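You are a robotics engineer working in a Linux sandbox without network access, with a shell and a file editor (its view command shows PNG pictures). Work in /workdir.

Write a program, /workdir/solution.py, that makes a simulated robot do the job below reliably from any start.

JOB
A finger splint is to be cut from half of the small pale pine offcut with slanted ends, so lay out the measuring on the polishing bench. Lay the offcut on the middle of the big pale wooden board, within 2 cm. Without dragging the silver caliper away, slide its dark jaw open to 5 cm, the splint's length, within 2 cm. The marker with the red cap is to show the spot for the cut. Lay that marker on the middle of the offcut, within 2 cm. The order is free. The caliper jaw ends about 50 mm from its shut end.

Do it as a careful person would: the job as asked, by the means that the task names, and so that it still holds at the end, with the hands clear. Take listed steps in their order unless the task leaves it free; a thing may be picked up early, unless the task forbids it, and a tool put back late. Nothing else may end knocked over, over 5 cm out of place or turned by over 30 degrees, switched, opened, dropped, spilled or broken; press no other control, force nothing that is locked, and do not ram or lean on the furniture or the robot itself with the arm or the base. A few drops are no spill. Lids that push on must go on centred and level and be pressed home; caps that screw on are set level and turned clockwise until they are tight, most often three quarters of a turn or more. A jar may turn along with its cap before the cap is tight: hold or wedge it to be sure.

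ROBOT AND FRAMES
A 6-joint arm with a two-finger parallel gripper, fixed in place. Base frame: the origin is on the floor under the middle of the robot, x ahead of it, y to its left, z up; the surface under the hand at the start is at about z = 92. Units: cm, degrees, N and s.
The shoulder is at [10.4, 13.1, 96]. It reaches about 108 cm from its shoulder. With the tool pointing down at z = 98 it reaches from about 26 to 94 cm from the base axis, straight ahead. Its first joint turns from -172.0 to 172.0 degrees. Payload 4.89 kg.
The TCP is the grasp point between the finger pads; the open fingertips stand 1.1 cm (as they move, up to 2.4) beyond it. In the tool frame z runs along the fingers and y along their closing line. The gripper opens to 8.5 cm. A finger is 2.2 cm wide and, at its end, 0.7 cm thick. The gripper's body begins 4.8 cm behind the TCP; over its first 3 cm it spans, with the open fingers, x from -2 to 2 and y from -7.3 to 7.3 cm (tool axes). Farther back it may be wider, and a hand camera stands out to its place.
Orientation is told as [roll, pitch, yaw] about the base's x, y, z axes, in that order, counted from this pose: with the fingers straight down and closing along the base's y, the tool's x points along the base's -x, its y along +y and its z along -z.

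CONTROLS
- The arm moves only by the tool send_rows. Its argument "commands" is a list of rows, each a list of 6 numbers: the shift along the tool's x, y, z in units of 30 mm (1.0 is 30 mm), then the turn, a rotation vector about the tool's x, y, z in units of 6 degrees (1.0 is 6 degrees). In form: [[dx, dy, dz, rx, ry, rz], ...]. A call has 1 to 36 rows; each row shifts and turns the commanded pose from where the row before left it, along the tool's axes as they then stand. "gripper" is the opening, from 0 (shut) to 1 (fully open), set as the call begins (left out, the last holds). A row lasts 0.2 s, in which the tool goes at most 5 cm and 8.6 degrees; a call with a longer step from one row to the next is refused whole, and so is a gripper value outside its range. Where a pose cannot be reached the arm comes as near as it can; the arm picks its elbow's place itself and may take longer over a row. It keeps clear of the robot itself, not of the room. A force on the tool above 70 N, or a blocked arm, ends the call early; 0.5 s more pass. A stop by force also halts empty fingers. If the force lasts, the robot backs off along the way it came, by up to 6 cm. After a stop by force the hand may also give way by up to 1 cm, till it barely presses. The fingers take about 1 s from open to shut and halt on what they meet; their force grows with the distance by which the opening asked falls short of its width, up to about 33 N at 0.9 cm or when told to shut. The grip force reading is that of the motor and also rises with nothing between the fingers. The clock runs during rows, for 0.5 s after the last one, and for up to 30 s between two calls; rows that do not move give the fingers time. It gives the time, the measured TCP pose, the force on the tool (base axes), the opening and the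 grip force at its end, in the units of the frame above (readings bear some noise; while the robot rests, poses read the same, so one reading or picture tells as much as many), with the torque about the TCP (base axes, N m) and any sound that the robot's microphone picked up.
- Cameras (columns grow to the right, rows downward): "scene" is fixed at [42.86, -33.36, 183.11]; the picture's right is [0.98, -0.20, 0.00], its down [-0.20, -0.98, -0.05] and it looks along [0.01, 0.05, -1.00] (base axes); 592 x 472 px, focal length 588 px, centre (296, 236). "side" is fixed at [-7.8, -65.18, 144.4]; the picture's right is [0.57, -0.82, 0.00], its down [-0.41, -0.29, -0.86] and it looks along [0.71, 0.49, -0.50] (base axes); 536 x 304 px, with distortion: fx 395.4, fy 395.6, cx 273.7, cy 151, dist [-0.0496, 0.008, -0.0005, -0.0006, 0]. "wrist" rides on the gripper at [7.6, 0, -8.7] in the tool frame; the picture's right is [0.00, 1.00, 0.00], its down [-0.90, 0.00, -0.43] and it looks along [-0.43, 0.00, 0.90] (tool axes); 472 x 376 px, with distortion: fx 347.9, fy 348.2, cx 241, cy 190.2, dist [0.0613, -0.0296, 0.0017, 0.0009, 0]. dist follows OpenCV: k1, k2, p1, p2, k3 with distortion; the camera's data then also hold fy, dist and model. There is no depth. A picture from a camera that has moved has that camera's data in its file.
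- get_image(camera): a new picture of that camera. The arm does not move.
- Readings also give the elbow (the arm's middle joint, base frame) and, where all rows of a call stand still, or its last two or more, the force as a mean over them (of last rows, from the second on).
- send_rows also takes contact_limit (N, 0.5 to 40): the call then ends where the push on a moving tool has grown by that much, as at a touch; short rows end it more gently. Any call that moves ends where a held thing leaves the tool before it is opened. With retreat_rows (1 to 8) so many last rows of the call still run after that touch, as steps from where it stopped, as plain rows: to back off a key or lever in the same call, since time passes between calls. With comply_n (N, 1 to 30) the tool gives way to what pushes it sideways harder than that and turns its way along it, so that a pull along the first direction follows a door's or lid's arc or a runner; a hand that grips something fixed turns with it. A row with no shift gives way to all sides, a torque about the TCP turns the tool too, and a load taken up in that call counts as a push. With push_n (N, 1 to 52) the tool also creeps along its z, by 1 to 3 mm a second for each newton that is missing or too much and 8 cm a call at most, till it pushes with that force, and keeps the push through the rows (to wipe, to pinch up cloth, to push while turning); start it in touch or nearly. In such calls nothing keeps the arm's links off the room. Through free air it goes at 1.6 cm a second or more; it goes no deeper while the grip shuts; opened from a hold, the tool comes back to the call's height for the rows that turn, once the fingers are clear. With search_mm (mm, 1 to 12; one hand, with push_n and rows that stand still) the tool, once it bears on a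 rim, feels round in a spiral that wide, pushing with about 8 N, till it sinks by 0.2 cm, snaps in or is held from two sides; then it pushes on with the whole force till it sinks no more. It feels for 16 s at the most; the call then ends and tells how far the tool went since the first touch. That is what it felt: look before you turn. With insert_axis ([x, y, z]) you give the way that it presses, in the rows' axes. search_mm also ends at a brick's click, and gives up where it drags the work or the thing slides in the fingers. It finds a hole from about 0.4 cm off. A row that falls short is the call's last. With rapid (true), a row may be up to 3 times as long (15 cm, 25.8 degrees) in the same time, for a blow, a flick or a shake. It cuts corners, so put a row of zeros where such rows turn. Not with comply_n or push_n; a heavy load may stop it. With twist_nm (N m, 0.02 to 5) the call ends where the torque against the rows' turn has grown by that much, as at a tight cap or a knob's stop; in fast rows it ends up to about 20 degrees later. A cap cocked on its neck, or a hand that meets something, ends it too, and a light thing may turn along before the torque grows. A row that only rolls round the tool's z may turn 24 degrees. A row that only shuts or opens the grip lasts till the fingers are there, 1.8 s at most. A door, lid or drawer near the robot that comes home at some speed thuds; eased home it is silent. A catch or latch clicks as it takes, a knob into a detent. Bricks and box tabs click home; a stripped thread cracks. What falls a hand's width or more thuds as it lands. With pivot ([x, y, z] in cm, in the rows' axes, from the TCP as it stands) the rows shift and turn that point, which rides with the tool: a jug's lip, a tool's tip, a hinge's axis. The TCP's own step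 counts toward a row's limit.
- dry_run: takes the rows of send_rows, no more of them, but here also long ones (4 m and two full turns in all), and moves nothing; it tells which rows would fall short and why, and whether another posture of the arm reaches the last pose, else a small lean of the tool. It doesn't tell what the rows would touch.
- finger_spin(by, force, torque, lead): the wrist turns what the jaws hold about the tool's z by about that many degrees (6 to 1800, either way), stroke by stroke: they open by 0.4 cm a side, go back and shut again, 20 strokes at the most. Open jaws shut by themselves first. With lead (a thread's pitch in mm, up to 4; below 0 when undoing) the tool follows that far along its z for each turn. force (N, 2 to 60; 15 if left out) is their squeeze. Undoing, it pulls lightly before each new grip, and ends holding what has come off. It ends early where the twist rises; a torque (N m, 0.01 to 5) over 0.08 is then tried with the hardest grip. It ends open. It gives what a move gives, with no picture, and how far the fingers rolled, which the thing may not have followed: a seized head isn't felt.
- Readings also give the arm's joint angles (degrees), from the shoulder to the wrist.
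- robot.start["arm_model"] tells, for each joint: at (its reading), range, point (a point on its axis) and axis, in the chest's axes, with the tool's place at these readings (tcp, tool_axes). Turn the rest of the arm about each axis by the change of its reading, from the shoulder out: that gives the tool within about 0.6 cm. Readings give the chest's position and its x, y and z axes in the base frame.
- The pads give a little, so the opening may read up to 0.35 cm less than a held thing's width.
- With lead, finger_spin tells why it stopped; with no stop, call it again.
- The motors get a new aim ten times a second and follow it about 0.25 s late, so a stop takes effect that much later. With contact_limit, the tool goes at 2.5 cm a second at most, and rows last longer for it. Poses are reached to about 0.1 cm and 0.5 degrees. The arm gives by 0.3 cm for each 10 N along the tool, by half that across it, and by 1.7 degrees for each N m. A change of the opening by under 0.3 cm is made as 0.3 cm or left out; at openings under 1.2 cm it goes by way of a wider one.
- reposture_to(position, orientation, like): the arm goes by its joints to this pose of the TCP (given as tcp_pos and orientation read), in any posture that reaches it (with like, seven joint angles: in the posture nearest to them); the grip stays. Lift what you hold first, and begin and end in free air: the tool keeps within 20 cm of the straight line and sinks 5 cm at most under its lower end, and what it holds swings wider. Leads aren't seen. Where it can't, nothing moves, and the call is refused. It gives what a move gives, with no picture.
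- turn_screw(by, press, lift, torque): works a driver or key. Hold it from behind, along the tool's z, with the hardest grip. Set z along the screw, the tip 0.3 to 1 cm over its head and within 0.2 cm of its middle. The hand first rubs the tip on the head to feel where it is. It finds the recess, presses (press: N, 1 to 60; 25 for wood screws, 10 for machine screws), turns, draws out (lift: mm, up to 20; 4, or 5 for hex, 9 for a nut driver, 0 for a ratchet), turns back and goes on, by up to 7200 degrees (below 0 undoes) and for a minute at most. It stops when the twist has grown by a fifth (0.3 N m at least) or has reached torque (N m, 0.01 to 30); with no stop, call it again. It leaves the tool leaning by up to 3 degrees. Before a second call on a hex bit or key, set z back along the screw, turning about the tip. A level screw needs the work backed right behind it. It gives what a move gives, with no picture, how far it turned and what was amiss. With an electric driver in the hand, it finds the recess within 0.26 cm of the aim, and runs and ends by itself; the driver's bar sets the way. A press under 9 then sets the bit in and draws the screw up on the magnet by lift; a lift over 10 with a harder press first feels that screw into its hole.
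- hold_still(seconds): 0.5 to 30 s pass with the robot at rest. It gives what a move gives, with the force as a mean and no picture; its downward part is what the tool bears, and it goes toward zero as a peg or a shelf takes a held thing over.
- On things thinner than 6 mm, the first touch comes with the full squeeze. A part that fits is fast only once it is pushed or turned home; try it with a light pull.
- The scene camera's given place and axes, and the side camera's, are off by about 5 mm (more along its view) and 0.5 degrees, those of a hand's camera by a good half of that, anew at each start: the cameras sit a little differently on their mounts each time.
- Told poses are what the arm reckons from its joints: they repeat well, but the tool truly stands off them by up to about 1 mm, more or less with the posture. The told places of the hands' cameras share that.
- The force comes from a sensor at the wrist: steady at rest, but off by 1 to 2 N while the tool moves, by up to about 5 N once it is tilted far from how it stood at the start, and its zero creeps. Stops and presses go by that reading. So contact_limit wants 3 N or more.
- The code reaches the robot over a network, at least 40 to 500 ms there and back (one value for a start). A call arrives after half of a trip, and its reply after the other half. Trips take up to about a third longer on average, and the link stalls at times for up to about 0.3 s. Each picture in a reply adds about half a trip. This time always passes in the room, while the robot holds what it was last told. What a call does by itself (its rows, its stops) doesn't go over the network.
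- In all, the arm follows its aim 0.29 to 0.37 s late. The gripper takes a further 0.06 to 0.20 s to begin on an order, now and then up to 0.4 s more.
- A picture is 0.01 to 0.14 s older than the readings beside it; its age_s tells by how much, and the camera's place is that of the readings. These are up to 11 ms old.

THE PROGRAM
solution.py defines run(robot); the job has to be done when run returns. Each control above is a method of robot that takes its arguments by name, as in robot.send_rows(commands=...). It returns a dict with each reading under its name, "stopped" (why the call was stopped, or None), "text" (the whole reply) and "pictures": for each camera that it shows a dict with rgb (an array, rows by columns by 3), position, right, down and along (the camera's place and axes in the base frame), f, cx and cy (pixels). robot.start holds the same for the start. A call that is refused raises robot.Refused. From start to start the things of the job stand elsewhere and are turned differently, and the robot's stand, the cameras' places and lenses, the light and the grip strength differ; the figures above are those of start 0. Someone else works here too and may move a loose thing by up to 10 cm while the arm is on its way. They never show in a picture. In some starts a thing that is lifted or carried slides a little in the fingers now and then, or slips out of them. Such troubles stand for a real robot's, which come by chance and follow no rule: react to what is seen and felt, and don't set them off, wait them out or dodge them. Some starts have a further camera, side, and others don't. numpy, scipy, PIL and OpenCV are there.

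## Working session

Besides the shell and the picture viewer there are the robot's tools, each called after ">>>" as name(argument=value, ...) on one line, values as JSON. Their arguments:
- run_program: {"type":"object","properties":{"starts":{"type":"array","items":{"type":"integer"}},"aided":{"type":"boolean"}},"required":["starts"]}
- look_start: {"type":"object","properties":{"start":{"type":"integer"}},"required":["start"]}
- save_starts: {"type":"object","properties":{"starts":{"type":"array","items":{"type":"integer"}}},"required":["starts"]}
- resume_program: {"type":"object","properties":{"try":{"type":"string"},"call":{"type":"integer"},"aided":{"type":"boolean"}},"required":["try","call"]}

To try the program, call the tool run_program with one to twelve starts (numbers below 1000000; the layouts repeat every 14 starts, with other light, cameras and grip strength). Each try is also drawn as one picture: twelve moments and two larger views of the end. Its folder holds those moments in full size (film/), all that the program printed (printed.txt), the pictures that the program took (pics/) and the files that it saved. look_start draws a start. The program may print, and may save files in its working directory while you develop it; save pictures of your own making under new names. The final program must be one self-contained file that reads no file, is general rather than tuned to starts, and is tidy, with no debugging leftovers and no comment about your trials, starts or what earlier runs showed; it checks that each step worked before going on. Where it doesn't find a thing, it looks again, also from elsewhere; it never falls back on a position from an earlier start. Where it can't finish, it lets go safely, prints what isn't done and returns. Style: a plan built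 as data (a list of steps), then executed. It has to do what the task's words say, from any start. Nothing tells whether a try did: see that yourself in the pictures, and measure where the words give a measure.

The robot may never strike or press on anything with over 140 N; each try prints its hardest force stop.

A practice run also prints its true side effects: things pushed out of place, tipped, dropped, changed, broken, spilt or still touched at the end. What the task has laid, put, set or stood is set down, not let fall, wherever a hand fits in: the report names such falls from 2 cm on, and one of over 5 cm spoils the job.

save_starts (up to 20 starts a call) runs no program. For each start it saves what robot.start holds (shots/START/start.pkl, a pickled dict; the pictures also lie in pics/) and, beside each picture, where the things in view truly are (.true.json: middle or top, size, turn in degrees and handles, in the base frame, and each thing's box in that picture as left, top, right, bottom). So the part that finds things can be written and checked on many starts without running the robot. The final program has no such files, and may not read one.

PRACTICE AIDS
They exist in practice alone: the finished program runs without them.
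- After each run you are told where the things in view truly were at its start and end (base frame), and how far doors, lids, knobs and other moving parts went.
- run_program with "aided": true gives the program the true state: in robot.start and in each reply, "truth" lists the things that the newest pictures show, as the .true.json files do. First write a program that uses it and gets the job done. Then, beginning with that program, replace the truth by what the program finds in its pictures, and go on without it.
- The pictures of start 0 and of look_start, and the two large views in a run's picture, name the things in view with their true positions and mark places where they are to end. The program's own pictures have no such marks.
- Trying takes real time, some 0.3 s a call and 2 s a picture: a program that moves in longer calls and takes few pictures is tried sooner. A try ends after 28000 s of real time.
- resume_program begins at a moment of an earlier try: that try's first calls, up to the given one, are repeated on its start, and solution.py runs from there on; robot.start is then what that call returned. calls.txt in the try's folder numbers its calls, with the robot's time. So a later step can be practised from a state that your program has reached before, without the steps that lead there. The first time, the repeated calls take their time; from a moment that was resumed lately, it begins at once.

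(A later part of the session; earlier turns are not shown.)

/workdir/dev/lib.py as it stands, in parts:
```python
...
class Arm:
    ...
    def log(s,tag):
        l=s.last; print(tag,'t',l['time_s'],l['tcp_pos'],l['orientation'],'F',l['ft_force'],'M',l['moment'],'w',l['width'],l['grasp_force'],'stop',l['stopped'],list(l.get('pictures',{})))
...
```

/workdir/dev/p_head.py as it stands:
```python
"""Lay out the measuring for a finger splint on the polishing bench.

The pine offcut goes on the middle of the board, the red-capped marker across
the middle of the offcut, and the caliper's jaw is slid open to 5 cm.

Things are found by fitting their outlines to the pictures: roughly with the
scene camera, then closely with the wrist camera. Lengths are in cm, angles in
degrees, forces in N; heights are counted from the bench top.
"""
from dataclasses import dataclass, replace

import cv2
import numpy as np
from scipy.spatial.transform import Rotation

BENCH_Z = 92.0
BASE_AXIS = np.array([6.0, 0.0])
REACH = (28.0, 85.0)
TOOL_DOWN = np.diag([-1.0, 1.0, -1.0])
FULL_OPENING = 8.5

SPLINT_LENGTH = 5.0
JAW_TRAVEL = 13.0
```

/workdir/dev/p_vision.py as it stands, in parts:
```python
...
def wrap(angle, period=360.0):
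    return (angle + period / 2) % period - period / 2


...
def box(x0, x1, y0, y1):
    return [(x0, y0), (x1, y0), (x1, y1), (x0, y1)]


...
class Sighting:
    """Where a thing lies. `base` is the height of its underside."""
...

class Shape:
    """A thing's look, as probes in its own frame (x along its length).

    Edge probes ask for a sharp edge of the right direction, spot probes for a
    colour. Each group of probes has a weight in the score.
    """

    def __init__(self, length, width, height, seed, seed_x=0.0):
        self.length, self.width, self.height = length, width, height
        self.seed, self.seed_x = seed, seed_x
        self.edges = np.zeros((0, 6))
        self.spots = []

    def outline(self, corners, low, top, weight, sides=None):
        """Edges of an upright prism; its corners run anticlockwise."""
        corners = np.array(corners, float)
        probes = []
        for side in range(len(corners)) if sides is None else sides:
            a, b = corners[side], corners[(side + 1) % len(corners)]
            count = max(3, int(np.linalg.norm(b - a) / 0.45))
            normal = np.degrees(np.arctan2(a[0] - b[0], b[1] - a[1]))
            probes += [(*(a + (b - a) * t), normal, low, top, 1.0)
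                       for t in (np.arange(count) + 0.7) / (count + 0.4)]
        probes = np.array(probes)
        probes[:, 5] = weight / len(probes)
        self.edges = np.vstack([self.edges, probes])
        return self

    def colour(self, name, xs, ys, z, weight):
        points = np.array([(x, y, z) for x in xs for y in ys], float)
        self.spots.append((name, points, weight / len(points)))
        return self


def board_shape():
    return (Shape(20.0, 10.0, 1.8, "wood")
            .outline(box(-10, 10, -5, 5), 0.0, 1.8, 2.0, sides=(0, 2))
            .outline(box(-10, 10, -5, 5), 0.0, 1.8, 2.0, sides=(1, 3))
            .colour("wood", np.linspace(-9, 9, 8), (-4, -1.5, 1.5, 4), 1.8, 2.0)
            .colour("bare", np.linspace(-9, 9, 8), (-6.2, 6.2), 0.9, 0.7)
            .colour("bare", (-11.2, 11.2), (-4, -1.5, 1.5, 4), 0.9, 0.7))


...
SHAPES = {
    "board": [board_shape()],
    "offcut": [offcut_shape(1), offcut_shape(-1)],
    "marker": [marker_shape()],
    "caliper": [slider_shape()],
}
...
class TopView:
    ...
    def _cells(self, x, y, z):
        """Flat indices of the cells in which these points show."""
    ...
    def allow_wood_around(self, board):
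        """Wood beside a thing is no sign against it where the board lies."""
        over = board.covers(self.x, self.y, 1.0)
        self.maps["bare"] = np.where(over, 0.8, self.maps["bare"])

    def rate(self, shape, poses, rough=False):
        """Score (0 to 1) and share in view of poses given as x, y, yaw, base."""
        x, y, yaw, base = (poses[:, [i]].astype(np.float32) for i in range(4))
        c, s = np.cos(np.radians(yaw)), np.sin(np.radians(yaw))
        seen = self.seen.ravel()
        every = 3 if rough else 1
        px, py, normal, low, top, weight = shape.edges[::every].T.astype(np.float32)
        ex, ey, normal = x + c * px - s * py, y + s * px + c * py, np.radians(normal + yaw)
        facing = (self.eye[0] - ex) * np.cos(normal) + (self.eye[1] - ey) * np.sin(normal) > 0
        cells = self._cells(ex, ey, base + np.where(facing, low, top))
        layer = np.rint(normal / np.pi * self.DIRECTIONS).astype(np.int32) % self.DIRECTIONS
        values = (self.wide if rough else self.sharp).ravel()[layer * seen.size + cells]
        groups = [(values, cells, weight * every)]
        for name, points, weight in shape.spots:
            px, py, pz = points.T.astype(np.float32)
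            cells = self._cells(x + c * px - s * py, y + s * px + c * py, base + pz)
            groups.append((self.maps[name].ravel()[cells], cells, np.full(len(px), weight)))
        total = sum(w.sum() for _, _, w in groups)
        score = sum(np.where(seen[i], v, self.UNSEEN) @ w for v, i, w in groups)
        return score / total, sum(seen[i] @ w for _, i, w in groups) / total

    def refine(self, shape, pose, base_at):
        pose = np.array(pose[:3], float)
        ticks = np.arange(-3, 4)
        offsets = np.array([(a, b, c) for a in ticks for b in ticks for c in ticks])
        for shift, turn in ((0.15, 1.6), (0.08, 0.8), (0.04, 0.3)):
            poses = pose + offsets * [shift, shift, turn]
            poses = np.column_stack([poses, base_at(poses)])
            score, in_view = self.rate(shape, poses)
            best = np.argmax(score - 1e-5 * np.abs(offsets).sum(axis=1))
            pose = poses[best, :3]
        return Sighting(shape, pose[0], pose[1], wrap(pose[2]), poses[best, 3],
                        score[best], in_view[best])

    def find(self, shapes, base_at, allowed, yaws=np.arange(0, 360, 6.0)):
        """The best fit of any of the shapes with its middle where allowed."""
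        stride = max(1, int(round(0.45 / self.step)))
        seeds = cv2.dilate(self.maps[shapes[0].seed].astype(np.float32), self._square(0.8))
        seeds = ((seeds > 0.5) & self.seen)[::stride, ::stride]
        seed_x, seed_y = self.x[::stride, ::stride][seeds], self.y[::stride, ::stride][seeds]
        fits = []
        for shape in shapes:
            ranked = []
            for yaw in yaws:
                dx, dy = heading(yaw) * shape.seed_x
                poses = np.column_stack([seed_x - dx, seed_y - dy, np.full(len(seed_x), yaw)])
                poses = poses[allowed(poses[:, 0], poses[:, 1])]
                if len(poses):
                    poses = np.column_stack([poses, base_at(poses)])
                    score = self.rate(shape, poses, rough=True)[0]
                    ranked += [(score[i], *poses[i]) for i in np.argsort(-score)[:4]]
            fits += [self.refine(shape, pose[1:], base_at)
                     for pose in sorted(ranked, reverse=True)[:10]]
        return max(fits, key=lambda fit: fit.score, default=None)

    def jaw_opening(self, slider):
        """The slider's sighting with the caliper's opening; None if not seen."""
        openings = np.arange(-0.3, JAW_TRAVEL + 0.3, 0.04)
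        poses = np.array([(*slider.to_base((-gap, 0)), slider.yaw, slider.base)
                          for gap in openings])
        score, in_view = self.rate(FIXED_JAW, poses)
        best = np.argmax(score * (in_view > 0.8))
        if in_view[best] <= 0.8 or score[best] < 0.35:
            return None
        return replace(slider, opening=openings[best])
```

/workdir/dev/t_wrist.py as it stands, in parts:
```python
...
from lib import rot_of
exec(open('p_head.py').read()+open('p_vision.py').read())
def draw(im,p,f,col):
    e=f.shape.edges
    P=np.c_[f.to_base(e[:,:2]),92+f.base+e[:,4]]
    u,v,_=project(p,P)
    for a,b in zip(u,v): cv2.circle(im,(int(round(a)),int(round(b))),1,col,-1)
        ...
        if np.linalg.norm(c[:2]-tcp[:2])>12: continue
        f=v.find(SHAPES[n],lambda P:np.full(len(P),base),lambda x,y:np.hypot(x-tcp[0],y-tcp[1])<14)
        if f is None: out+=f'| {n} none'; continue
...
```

View /tmp/m.png

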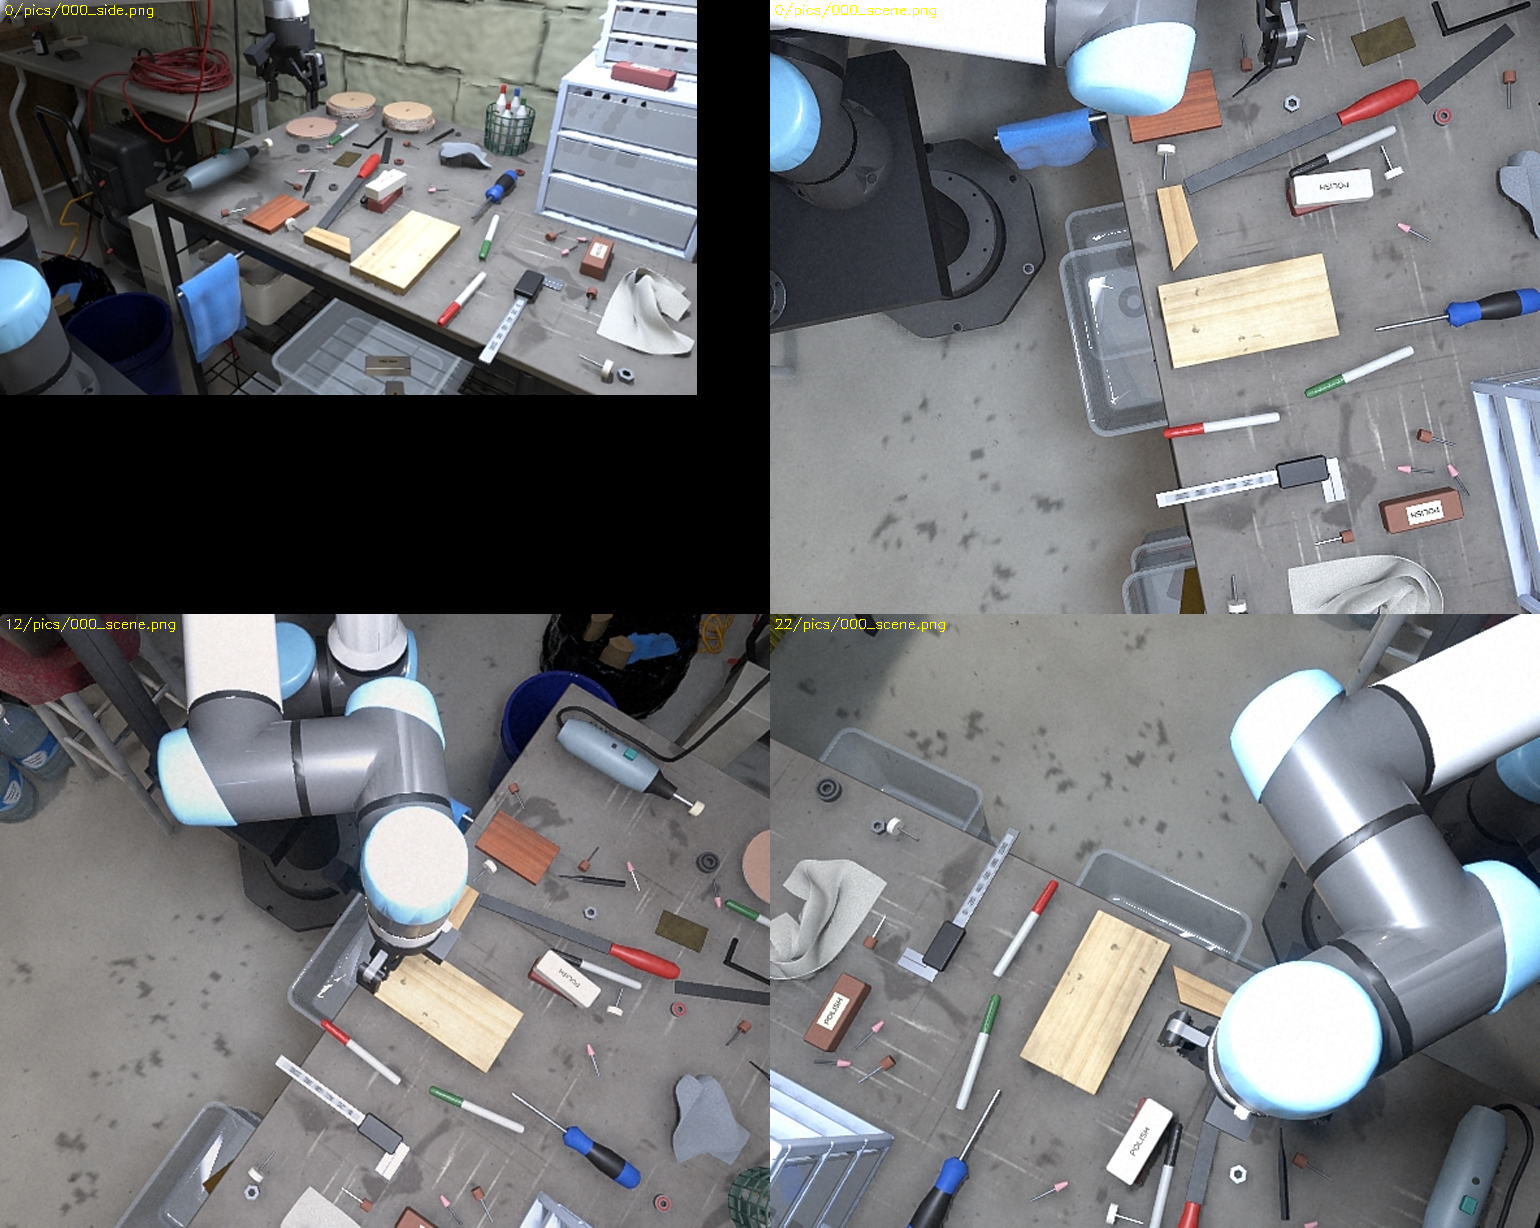

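```bash
cd /workdir/dev; cp p_vision.py p_vision_old.py; python3 - <<'E'
s=open('p_vision.py').read()
a=s.index('class Shape:'); b=s.index('def board_shape')
s=s[:a]+'''class Shape:
    """A thing's look, as groups of probes in its own frame (x along its length).

    Edge probes ask for a sharp edge of the right direction, spot probes for a
    colour. The search starts where the colour `seed` shows, `seed_x` from the middle.
    """

    def __init__(self, length, width, height, seed, seed_x=0.0):
        self.length, self.width, self.height = length, width, height
        self.seed, self.seed_x = seed, seed_x
        self.groups = []

    def outline(self, corners, low, top, weight, sides):
        """Edges of an upright prism; its corners run anticlockwise."""
        corners = np.array(corners, float)
        probes = []
        for side in sides:
            a, b = corners[side], corners[(side + 1) % len(corners)]
            count = max(3, int(np.linalg.norm(b - a) / 0.45))
            normal = np.degrees(np.arctan2(a[0] - b[0], b[1] - a[1]))
            probes += [(*(a + (b - a) * t), top, low, normal)
                       for t in (np.arange(count) + 0.7) / (count + 0.4)]
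        self.groups.append(("edge", np.array(probes, np.float32), weight))
        return self

    def colour(self, name, xs, ys, z, weight):
        probes = [(x, y, z) for x in xs for y in ys]
        self.groups.append((name, np.array(probes, np.float32), weight))
        return self


'''+s[b:]
a=s.index('    def rate(self'); b=s.index('    def find(self')
s=s[:a]+'''    def rate(self, shape, poses, rough=False):
        """Score (0 to 1) and share in view of poses given as x, y, yaw, zoom, base.

        The score is a geometric mean, so every group of probes has to be met.
        """
        x, y, yaw, zoom, base = (poses[:, [i]].astype(np.float32) for i in range(5))
        c, s = zoom * np.cos(np.radians(yaw)), zoom * np.sin(np.radians(yaw))
        log_score = in_view = total = 0.0
        for name, probes, weight in shape.groups:
            probes = probes[1::3] if rough and len(probes) > 8 else probes
            px, py, pz = probes.T[:3]
            px, py = x + c * px - s * py, y + s * px + c * py
            if name == "edge":
                normal = np.radians(probes[:, 4] + yaw)
                facing = ((self.eye[0] - px) * np.cos(normal)
                          + (self.eye[1] - py) * np.sin(normal) > 0)
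                cells = self._cells(px, py, base + np.where(facing, probes[:, 3], pz))
                layer = np.rint(normal / np.pi * self.DIRECTIONS).astype(int) % self.DIRECTIONS
                values = (self.wide if rough else self.sharp).ravel()[layer * self.seen.size + cells]
            else:
                cells = self._cells(px, py, base + pz)
                values = self.maps[name].ravel()[cells]
            seen = self.seen.ravel()[cells]
            met = np.where(seen, values, self.UNSEEN).mean(axis=1)
            log_score = log_score + weight * np.log(0.05 + 0.95 * met)
            in_view = in_view + weight * seen.mean(axis=1)
            total += weight
        return np.exp(log_score / total), in_view / total

    def refine(self, shape, pose, base_at):
        """The best fit near a pose; the zoom takes up the camera's error in range."""
        pose = np.array([*pose[:3], 1.0])
        ticks = np.arange(-2, 3)
        offsets = np.array(list(product(ticks, ticks, ticks, (-1, 0, 1))))
        for shift, turn, nearer in ((0.22, 2.2, 0.4), (0.1, 1.0, 0.25), (0.05, 0.4, 0.12)):
            poses = pose + offsets * [shift, shift, turn, nearer / self.eye[2]]
            poses = np.column_stack([poses, base_at(poses)])
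            score, in_view = self.rate(shape, poses)
            best = np.argmax(score - 1e-5 * np.abs(offsets).sum(axis=1))
            pose = poses[best, :4]
        return Sighting(shape, pose[0], pose[1], wrap(pose[2]), poses[best, 4],
                        score[best], in_view[best])

'''+s[b:]
s=s.replace("poses = np.column_stack([seed_x - dx, seed_y - dy, np.full(len(seed_x), yaw)])",
"poses = np.column_stack(np.broadcast_arrays(seed_x - dx, seed_y - dy, yaw, 1.0))")
s=s.replace("slider.yaw, slider.base)","slider.yaw, 1.0, slider.base)")
s=s.replace("""            .outline(box(-10, 10, -5, 5), 0.0, 1.8, 2.0, sides=(0, 2))
            .outline(box(-10, 10, -5, 5), 0.0, 1.8, 2.0, sides=(1, 3))
""","").replace('''    return (Shape(20.0, 10.0, 1.8, "wood")
''','''    shape = Shape(20.0, 10.0, 1.8, "wood")
    for side in range(4):
        shape.outline(box(-10, 10, -5, 5), 0.0, 1.8, 1.0, sides=(side,))
    return (shape
''')
open('p_vision.py','w').write(s)
h=open('p_head.py').read().replace("replace\n","replace\nfrom itertools import product\n",1); open('p_head.py','w').write(h)
t=open('t_wrist.py').read()
t=t.replace("e=f.shape.edges","e=np.vstack([g[1] for g in f.shape.groups if g[0]=='edge'])").replace("e[:,4]]","e[:,2]]")
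t=t.replace("        f=v.find(","        if n=='offcut': v.allow_wood_around(Sighting(SHAPES['board'][0],55,-32,0))\n        f=v.find(")
open('t_wrist.py','w').write(t)
E
python3 t_wrist.py; OMP_NUM_THREADS=1 python3 t_scene.py $(seq 0 31)
```

```text
art0/v01_cal_wrist.pkl| m  0.86  0.12    1.2 s0.58 v0.65 b0.1| c -0.13  0.33    1.0 s0.78 v1.00 b0.0 onan (57.57,-51.77) 0.4s
art0/v02_cal_wrist.pkl| marker none| c -0.20  0.23    1.2 s0.68 v0.96 b0.0 o-0.02 (57.50,-51.87) 0.3s
art0/v03_cal_wrist.pkl| marker none| c -0.20  0.21    0.6 s0.65 v0.88 b0.0 onan (57.50,-51.89) 0.2s
/v04_calgrip_wrist.pkl| marker none| c  0.01  0.30   -1.2 s0.63 v0.72 b0.0 onan (57.71,-52.00) 0.2s
/v10_calopen_wrist.pkl| m -0.07  0.25    0.0 s0.74 v0.74 b0.1| c -0.20  0.10    0.0 s0.76 v1.00 b0.0 o4.66 (52.90,-52.20) 0.3s
tart0/v11_mk_wrist.pkl| m  0.05  0.01    1.6 s0.75 v1.00 b0.1| c -0.18 -0.02    0.2 s0.75 v0.92 b0.0 onan (52.92,-52.32) 0.3s
art0/v12_brd_wrist.pkl| b  0.13  0.07 -180.0 s0.79 v0.80 b0.0 0.3s
art0/v13_off_wrist.pkl| o  0.00  0.18    0.4 s0.83 v1.00 b-0.0 0.3s
art0/v14_off_wrist.pkl| o  0.02 -0.21   -0.2 s0.87 v1.00 b-0.0 0.3s
art0/v15_off_wrist.pkl| o  0.00 -0.14    0.4 s0.81 v1.00 b-0.0 0.3s
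/v16_offgrip_wrist.pkl| o -0.02 -0.59   -0.8 s0.66 v0.70 b-0.0 0.3s
/v17_offlift_wrist.pkl| o  0.03 -0.34   -0.4 s0.68 v0.70 b3.0 0.3s
/v18_offover_wrist.pkl| b -0.33 -0.26  179.8 s0.55 v0.40 b0.0| o -0.06 -0.57   -0.4 s0.65 v0.71 b3.0 0.5s
0/v19_placed_wrist.pkl| b  0.06 -0.04 -179.8 s0.81 v0.99 b0.0| o -0.01 -0.23   -0.8 s0.72 v1.00 b1.8 0.6s
0/v20_placed_wrist.pkl| b  0.05  0.04 -180.0 s0.75 v0.75 b0.0| o  0.02  0.10   -0.2 s0.73 v1.00 b1.8 0.5s
tart0/v21_mk_wrist.pkl| m -0.13  0.04    0.4 s0.77 v1.00 b0.1| c -0.26  0.01    1.2 s0.60 v0.57 b0.0 onan (52.84,-52.29) 0.3s
0/v23_mkgrip_wrist.pkl| m  0.14 -0.10    0.8 s0.75 v0.81 b0.1| c -7.35 10.00    0.2 s0.50 v0.64 b0.0 onan (45.75,-42.30) 0.2s
0/v24_mklift_wrist.pkl| m  0.19 -0.04   -1.2 s0.71 v0.78 b4.6| c  0.55 -0.00    1.4 s0.59 v0.50 b0.0 onan (53.65,-52.30) 0.2s
0/v25_mkover_wrist.pkl| b -6.64  0.00 -180.0 s0.55 v0.37 b0.0| o -6.55  2.88  -85.2 s0.58 v0.70 b1.8| m  0.03 -0.04    0.2 s0.72 v0.82 b4.6 0.5s
t0/v26_mkrel_wrist.pkl| b -6.67  0.00    0.0 s0.53 v0.43 b0.0| o -3.43 -2.81   89.4 s0.56 v0.71 b1.8| m -0.06  0.00    0.4 s0.68 v0.94 b3.7 0.4s
rt0/v27_done_wrist.pkl| b  0.02  0.09    0.0 s0.75 v0.75 b0.0| o  0.04  0.12    0.4 s0.65 v1.00 b1.8| m -0.09  0.13   -0.6 s0.69 v1.00 b3.7 0.5s
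rt0/v28_done_wrist.pkl| b  0.02  0.09    0.0 s0.75 v0.75 b0.0| o -7.12  3.05  -86.0 s0.58 v0.67 b1.8| m -0.09  0.13   -0.6 s0.69 v1.00 b3.7 0.5s
     0 | b  -0.9   0.1   0.0 s0.90 x0.45 | o  -0.6   0.2   0.4 s0.82 x0.63 | m  -0.7   0.3  -0.4 s0.83 x0.60 | c  -0.8   0.4   1.0 s0.81 x0.53 0.02 2.3s
     1 | b   0.4   0.2   0.0 s0.91 x0.46 | o   0.4   0.3  -0.4 s0.90 x0.59 | m   0.3   0.1   0.4 s0.86 x0.64 | c   0.5   0.2   1.4 s0.79 x0.49 0.02 2.1s
     2 | b   0.1  -0.6   0.6 s0.92 x0.45 | o   0.0  -0.5   1.0 s0.85 x0.54 | m   0.1  -0.6   0.8 s0.83 x0.58 | c   0.3  -0.6   1.6 s0.78 x0.52 0.02 2.2s
     3 | b   0.5   0.2  -0.2 s0.93 x0.46 | o   0.4   0.4   0.0 s0.78 x0.64 | m   0.3   0.1   0.2 s0.84 x0.59 | c   0.4   0.1   0.6 s0.78 x0.55 0.02 2.1s
     4 | b  -0.2   0.1   0.0 s0.83 x0.48 | o  -0.2   0.3   0.0 s0.88 x0.57 | m  -0.4   0.0  -0.2 s0.82 x0.75 | c  -0.3  -0.1   0.4 s0.74 x0.44 0.06 2.2s
     5 | b  -0.6  -0.4   0.0 s0.85 x0.52 | o  -0.5  -0.2   0.6 s0.75 x0.61 | m  -0.7  -0.2   0.2 s0.85 x0.52 | c -16.6  41.2  90.4 s0.53 x0.53 nan 2.9s
     6 | b  -0.9  -0.0   0.0 s0.87 x0.42 | o  -0.7   0.2   0.6 s0.78 x0.57 | m  -1.0   0.1   0.8 s0.81 x0.52 | c  -1.0   0.2   1.0 s0.74 x0.53 -0.22 2.7s
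     7 | b   0.5  -1.3   0.0 s0.93 x0.44 | o   0.2  -1.2   0.0 s0.85 x0.60 | m   0.3  -1.4  -0.2 s0.85 x0.64 | c   0.6  -1.2   2.2 s0.65 x0.51 -0.22 2.1s
     8 | b   0.3  -0.7   0.0 s0.92 x0.38 | o   0.4  -0.4   0.2 s0.81 x0.66 | m   0.1  -0.6  -0.2 s0.83 x0.42 | c   0.3  -0.6   0.0 s0.67 x0.53 -0.18 2.0s
     9 | b  -0.9  -0.3   0.2 s0.91 x0.46 | o  -1.0  -0.5   0.8 s0.87 x0.65 | m  -0.8  -0.5   1.0 s0.85 x0.64 | c  -0.7  -0.4   1.4 s0.73 x0.43 -0.06 2.0s
    10 | b  -0.1  -0.5  -0.2 s0.81 x0.42 | o   0.2  -0.6   0.4 s0.79 x0.56 | m   0.1  -0.3   0.6 s0.86 x0.74 | c   0.0  -0.3   0.0 s0.74 x0.61 -0.06 2.6s
    11 | b   0.0   0.2   0.0 s0.92 x0.50 | o   0.1   0.2   0.0 s0.87 x0.54 | m  -0.0   0.2   0.2 s0.86 x0.58 | c   0.0   0.2   1.0 s0.73 x0.54 -0.18 3.2s
    12 | b   0.6   0.2   0.0 s0.68 x0.37 | o  27.4  17.7 -77.2 s0.56 x0.56 | m   0.1   0.0  -0.4 s0.79 x0.65 | c   0.3  -0.1   0.0 s0.72 x0.50 0.30 2.8s
    13 | b   0.1  -0.4  -0.2 s0.91 x0.46 | o   0.1  -0.1   0.4 s0.86 x0.61 | m  -0.2  -0.4  -0.2 s0.79 x0.69 | c  -0.1  -0.4   0.4 s0.76 x0.52 0.02 2.6s
    14 | b  -0.1   0.2   0.0 s0.90 x0.43 | o  -0.2   0.1   0.0 s0.88 x0.60 | m  -0.1   0.0   0.4 s0.85 x0.58 | c   0.1   0.1   0.8 s0.72 x0.49 -0.22 2.3s
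    15 | b   0.2   0.3   0.0 s0.92 x0.45 | o  -0.0   0.3   0.0 s0.80 x0.56 | m   0.2   0.1   0.2 s0.83 x0.62 | c   0.3   0.2   0.8 s0.72 x0.53 0.02 2.3s
    16 | b  -0.0  -0.7  -0.2 s0.86 x0.40 | o  -0.1  -0.5   0.0 s0.82 x0.54 | m  -0.3  -0.5   0.2 s0.84 x0.53 | c  -0.3  -0.7  -0.2 s0.66 x0.49 -0.06 2.5s
    17 | b  -0.4  -0.3   0.4 s0.94 x0.45 | o  -0.4   0.1   1.0 s0.84 x0.63 | m  -0.5  -0.4  -0.2 s0.84 x0.72 | c  -0.3  -0.4   0.8 s0.81 x0.45 0.06 2.4s
    18 | b   0.2   0.3   0.0 s0.89 x0.38 | o   0.3   0.5   0.0 s0.87 x0.61 | m   0.1   0.1  -0.2 s0.87 x0.60 | c   0.2   0.1  -0.2 s0.77 x0.46 -0.06 2.1s
    19 | b  -0.5   0.4  -0.2 s0.92 x0.42 | o  -0.4   0.7   0.0 s0.89 x0.72 | m  -0.7   0.4  -0.2 s0.83 x0.49 | c  -0.4   0.3   0.8 s0.77 x0.42 -0.18 1.8s
    20 | b   0.5  -0.9   0.0 s0.92 x0.45 | o   0.3  -0.7  -1.2 s0.82 x0.63 | m   0.5  -0.7   1.2 s0.84 x0.58 | c   0.5  -0.7   0.0 s0.79 x0.46 -0.06 2.2s
    21 | b  -1.1   0.7   0.0 s0.92 x0.44 | o  -1.3   0.8   0.4 s0.83 x0.53 | m  -1.3   0.8   0.4 s0.83 x0.54 | c  -1.1   1.0   1.0 s0.74 x0.46 0.02 2.4s
    22 | b  -0.6   0.3   0.2 s0.91 x0.43 | o  17.4   1.1 -98.2 s0.62 x0.62 | m  -0.9   0.2  -0.4 s0.83 x0.59 | c  -0.6   0.0  -0.4 s0.78 x0.52 -0.06 2.3s
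    23 | b   0.4  -0.2   0.0 s0.87 x0.43 | o   0.3   0.1  -0.2 s0.86 x0.50 | m   0.3  -0.4   0.2 s0.82 x0.57 | c   0.5  -0.3   0.8 s0.79 x0.48 0.10 1.6s
    24 | b   0.5  -0.2   0.0 s0.91 x0.46 | o   0.4  -0.0  -0.2 s0.86 x0.64 | m   0.3  -0.2   0.2 s0.85 x0.46 | c   0.5  -0.2   0.8 s0.81 x0.50 -0.18 1.9s
    25 | b   1.0   0.0   0.4 s0.88 x0.43 | o   0.9   0.1   0.0 s0.87 x0.63 | m   1.0  -0.1   0.4 s0.84 x0.57 | c   1.1   0.0   1.6 s0.78 x0.51 0.06 2.0s
    26 | b  -0.0  -0.1   0.0 s0.91 x0.42 | o  -0.0  -0.1  -0.6 s0.86 x0.67 | m  -0.1  -0.2   0.2 s0.83 x0.55 | c   0.1  -0.1   0.0 s0.69 x0.49 -0.30 2.1s
    27 | b   0.2  -0.2   0.2 s0.82 x0.42 | o   0.2   0.1   0.4 s0.86 x0.50 | m   0.1  -0.3   0.2 s0.84 x0.39 | c   0.3  -0.3   0.0 s0.76 x0.45 -0.10 1.6s
    28 | b   0.2  -0.3   0.0 s0.92 x0.43 | o   0.1  -0.2  -1.0 s0.84 x0.63 | m   0.1  -0.3   0.4 s0.86 x0.53 | c   0.3  -0.3   0.6 s0.81 x0.46 -0.18 2.6s
    29 | b  -0.2  -0.2   0.4 s0.92 x0.48 | o  -0.2  -0.1   0.4 s0.69 x0.54 | m  -0.4  -0.2   0.2 s0.84 x0.53 | c  -0.3  -0.2   0.8 s0.78 x0.47 0.02 3.3s
    30 | b   0.5  -0.8   0.0 s0.93 x0.55 | o   0.3  -0.8   0.4 s0.83 x0.59 | m   0.4  -1.0   0.8 s0.84 x0.73 | c   0.4  -1.0   0.4 s0.79 x0.45 -0.06 2.7s
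    31 | b  -1.1  -0.0   0.4 s0.89 x0.39 | o  -1.1   0.1   0.2 s0.88 x0.57 | m  -1.2  -0.2   0.4 s0.81 x0.52 | c  -1.0  -0.2   0.6 s0.76 x0.49 -0.02 2.1s
```

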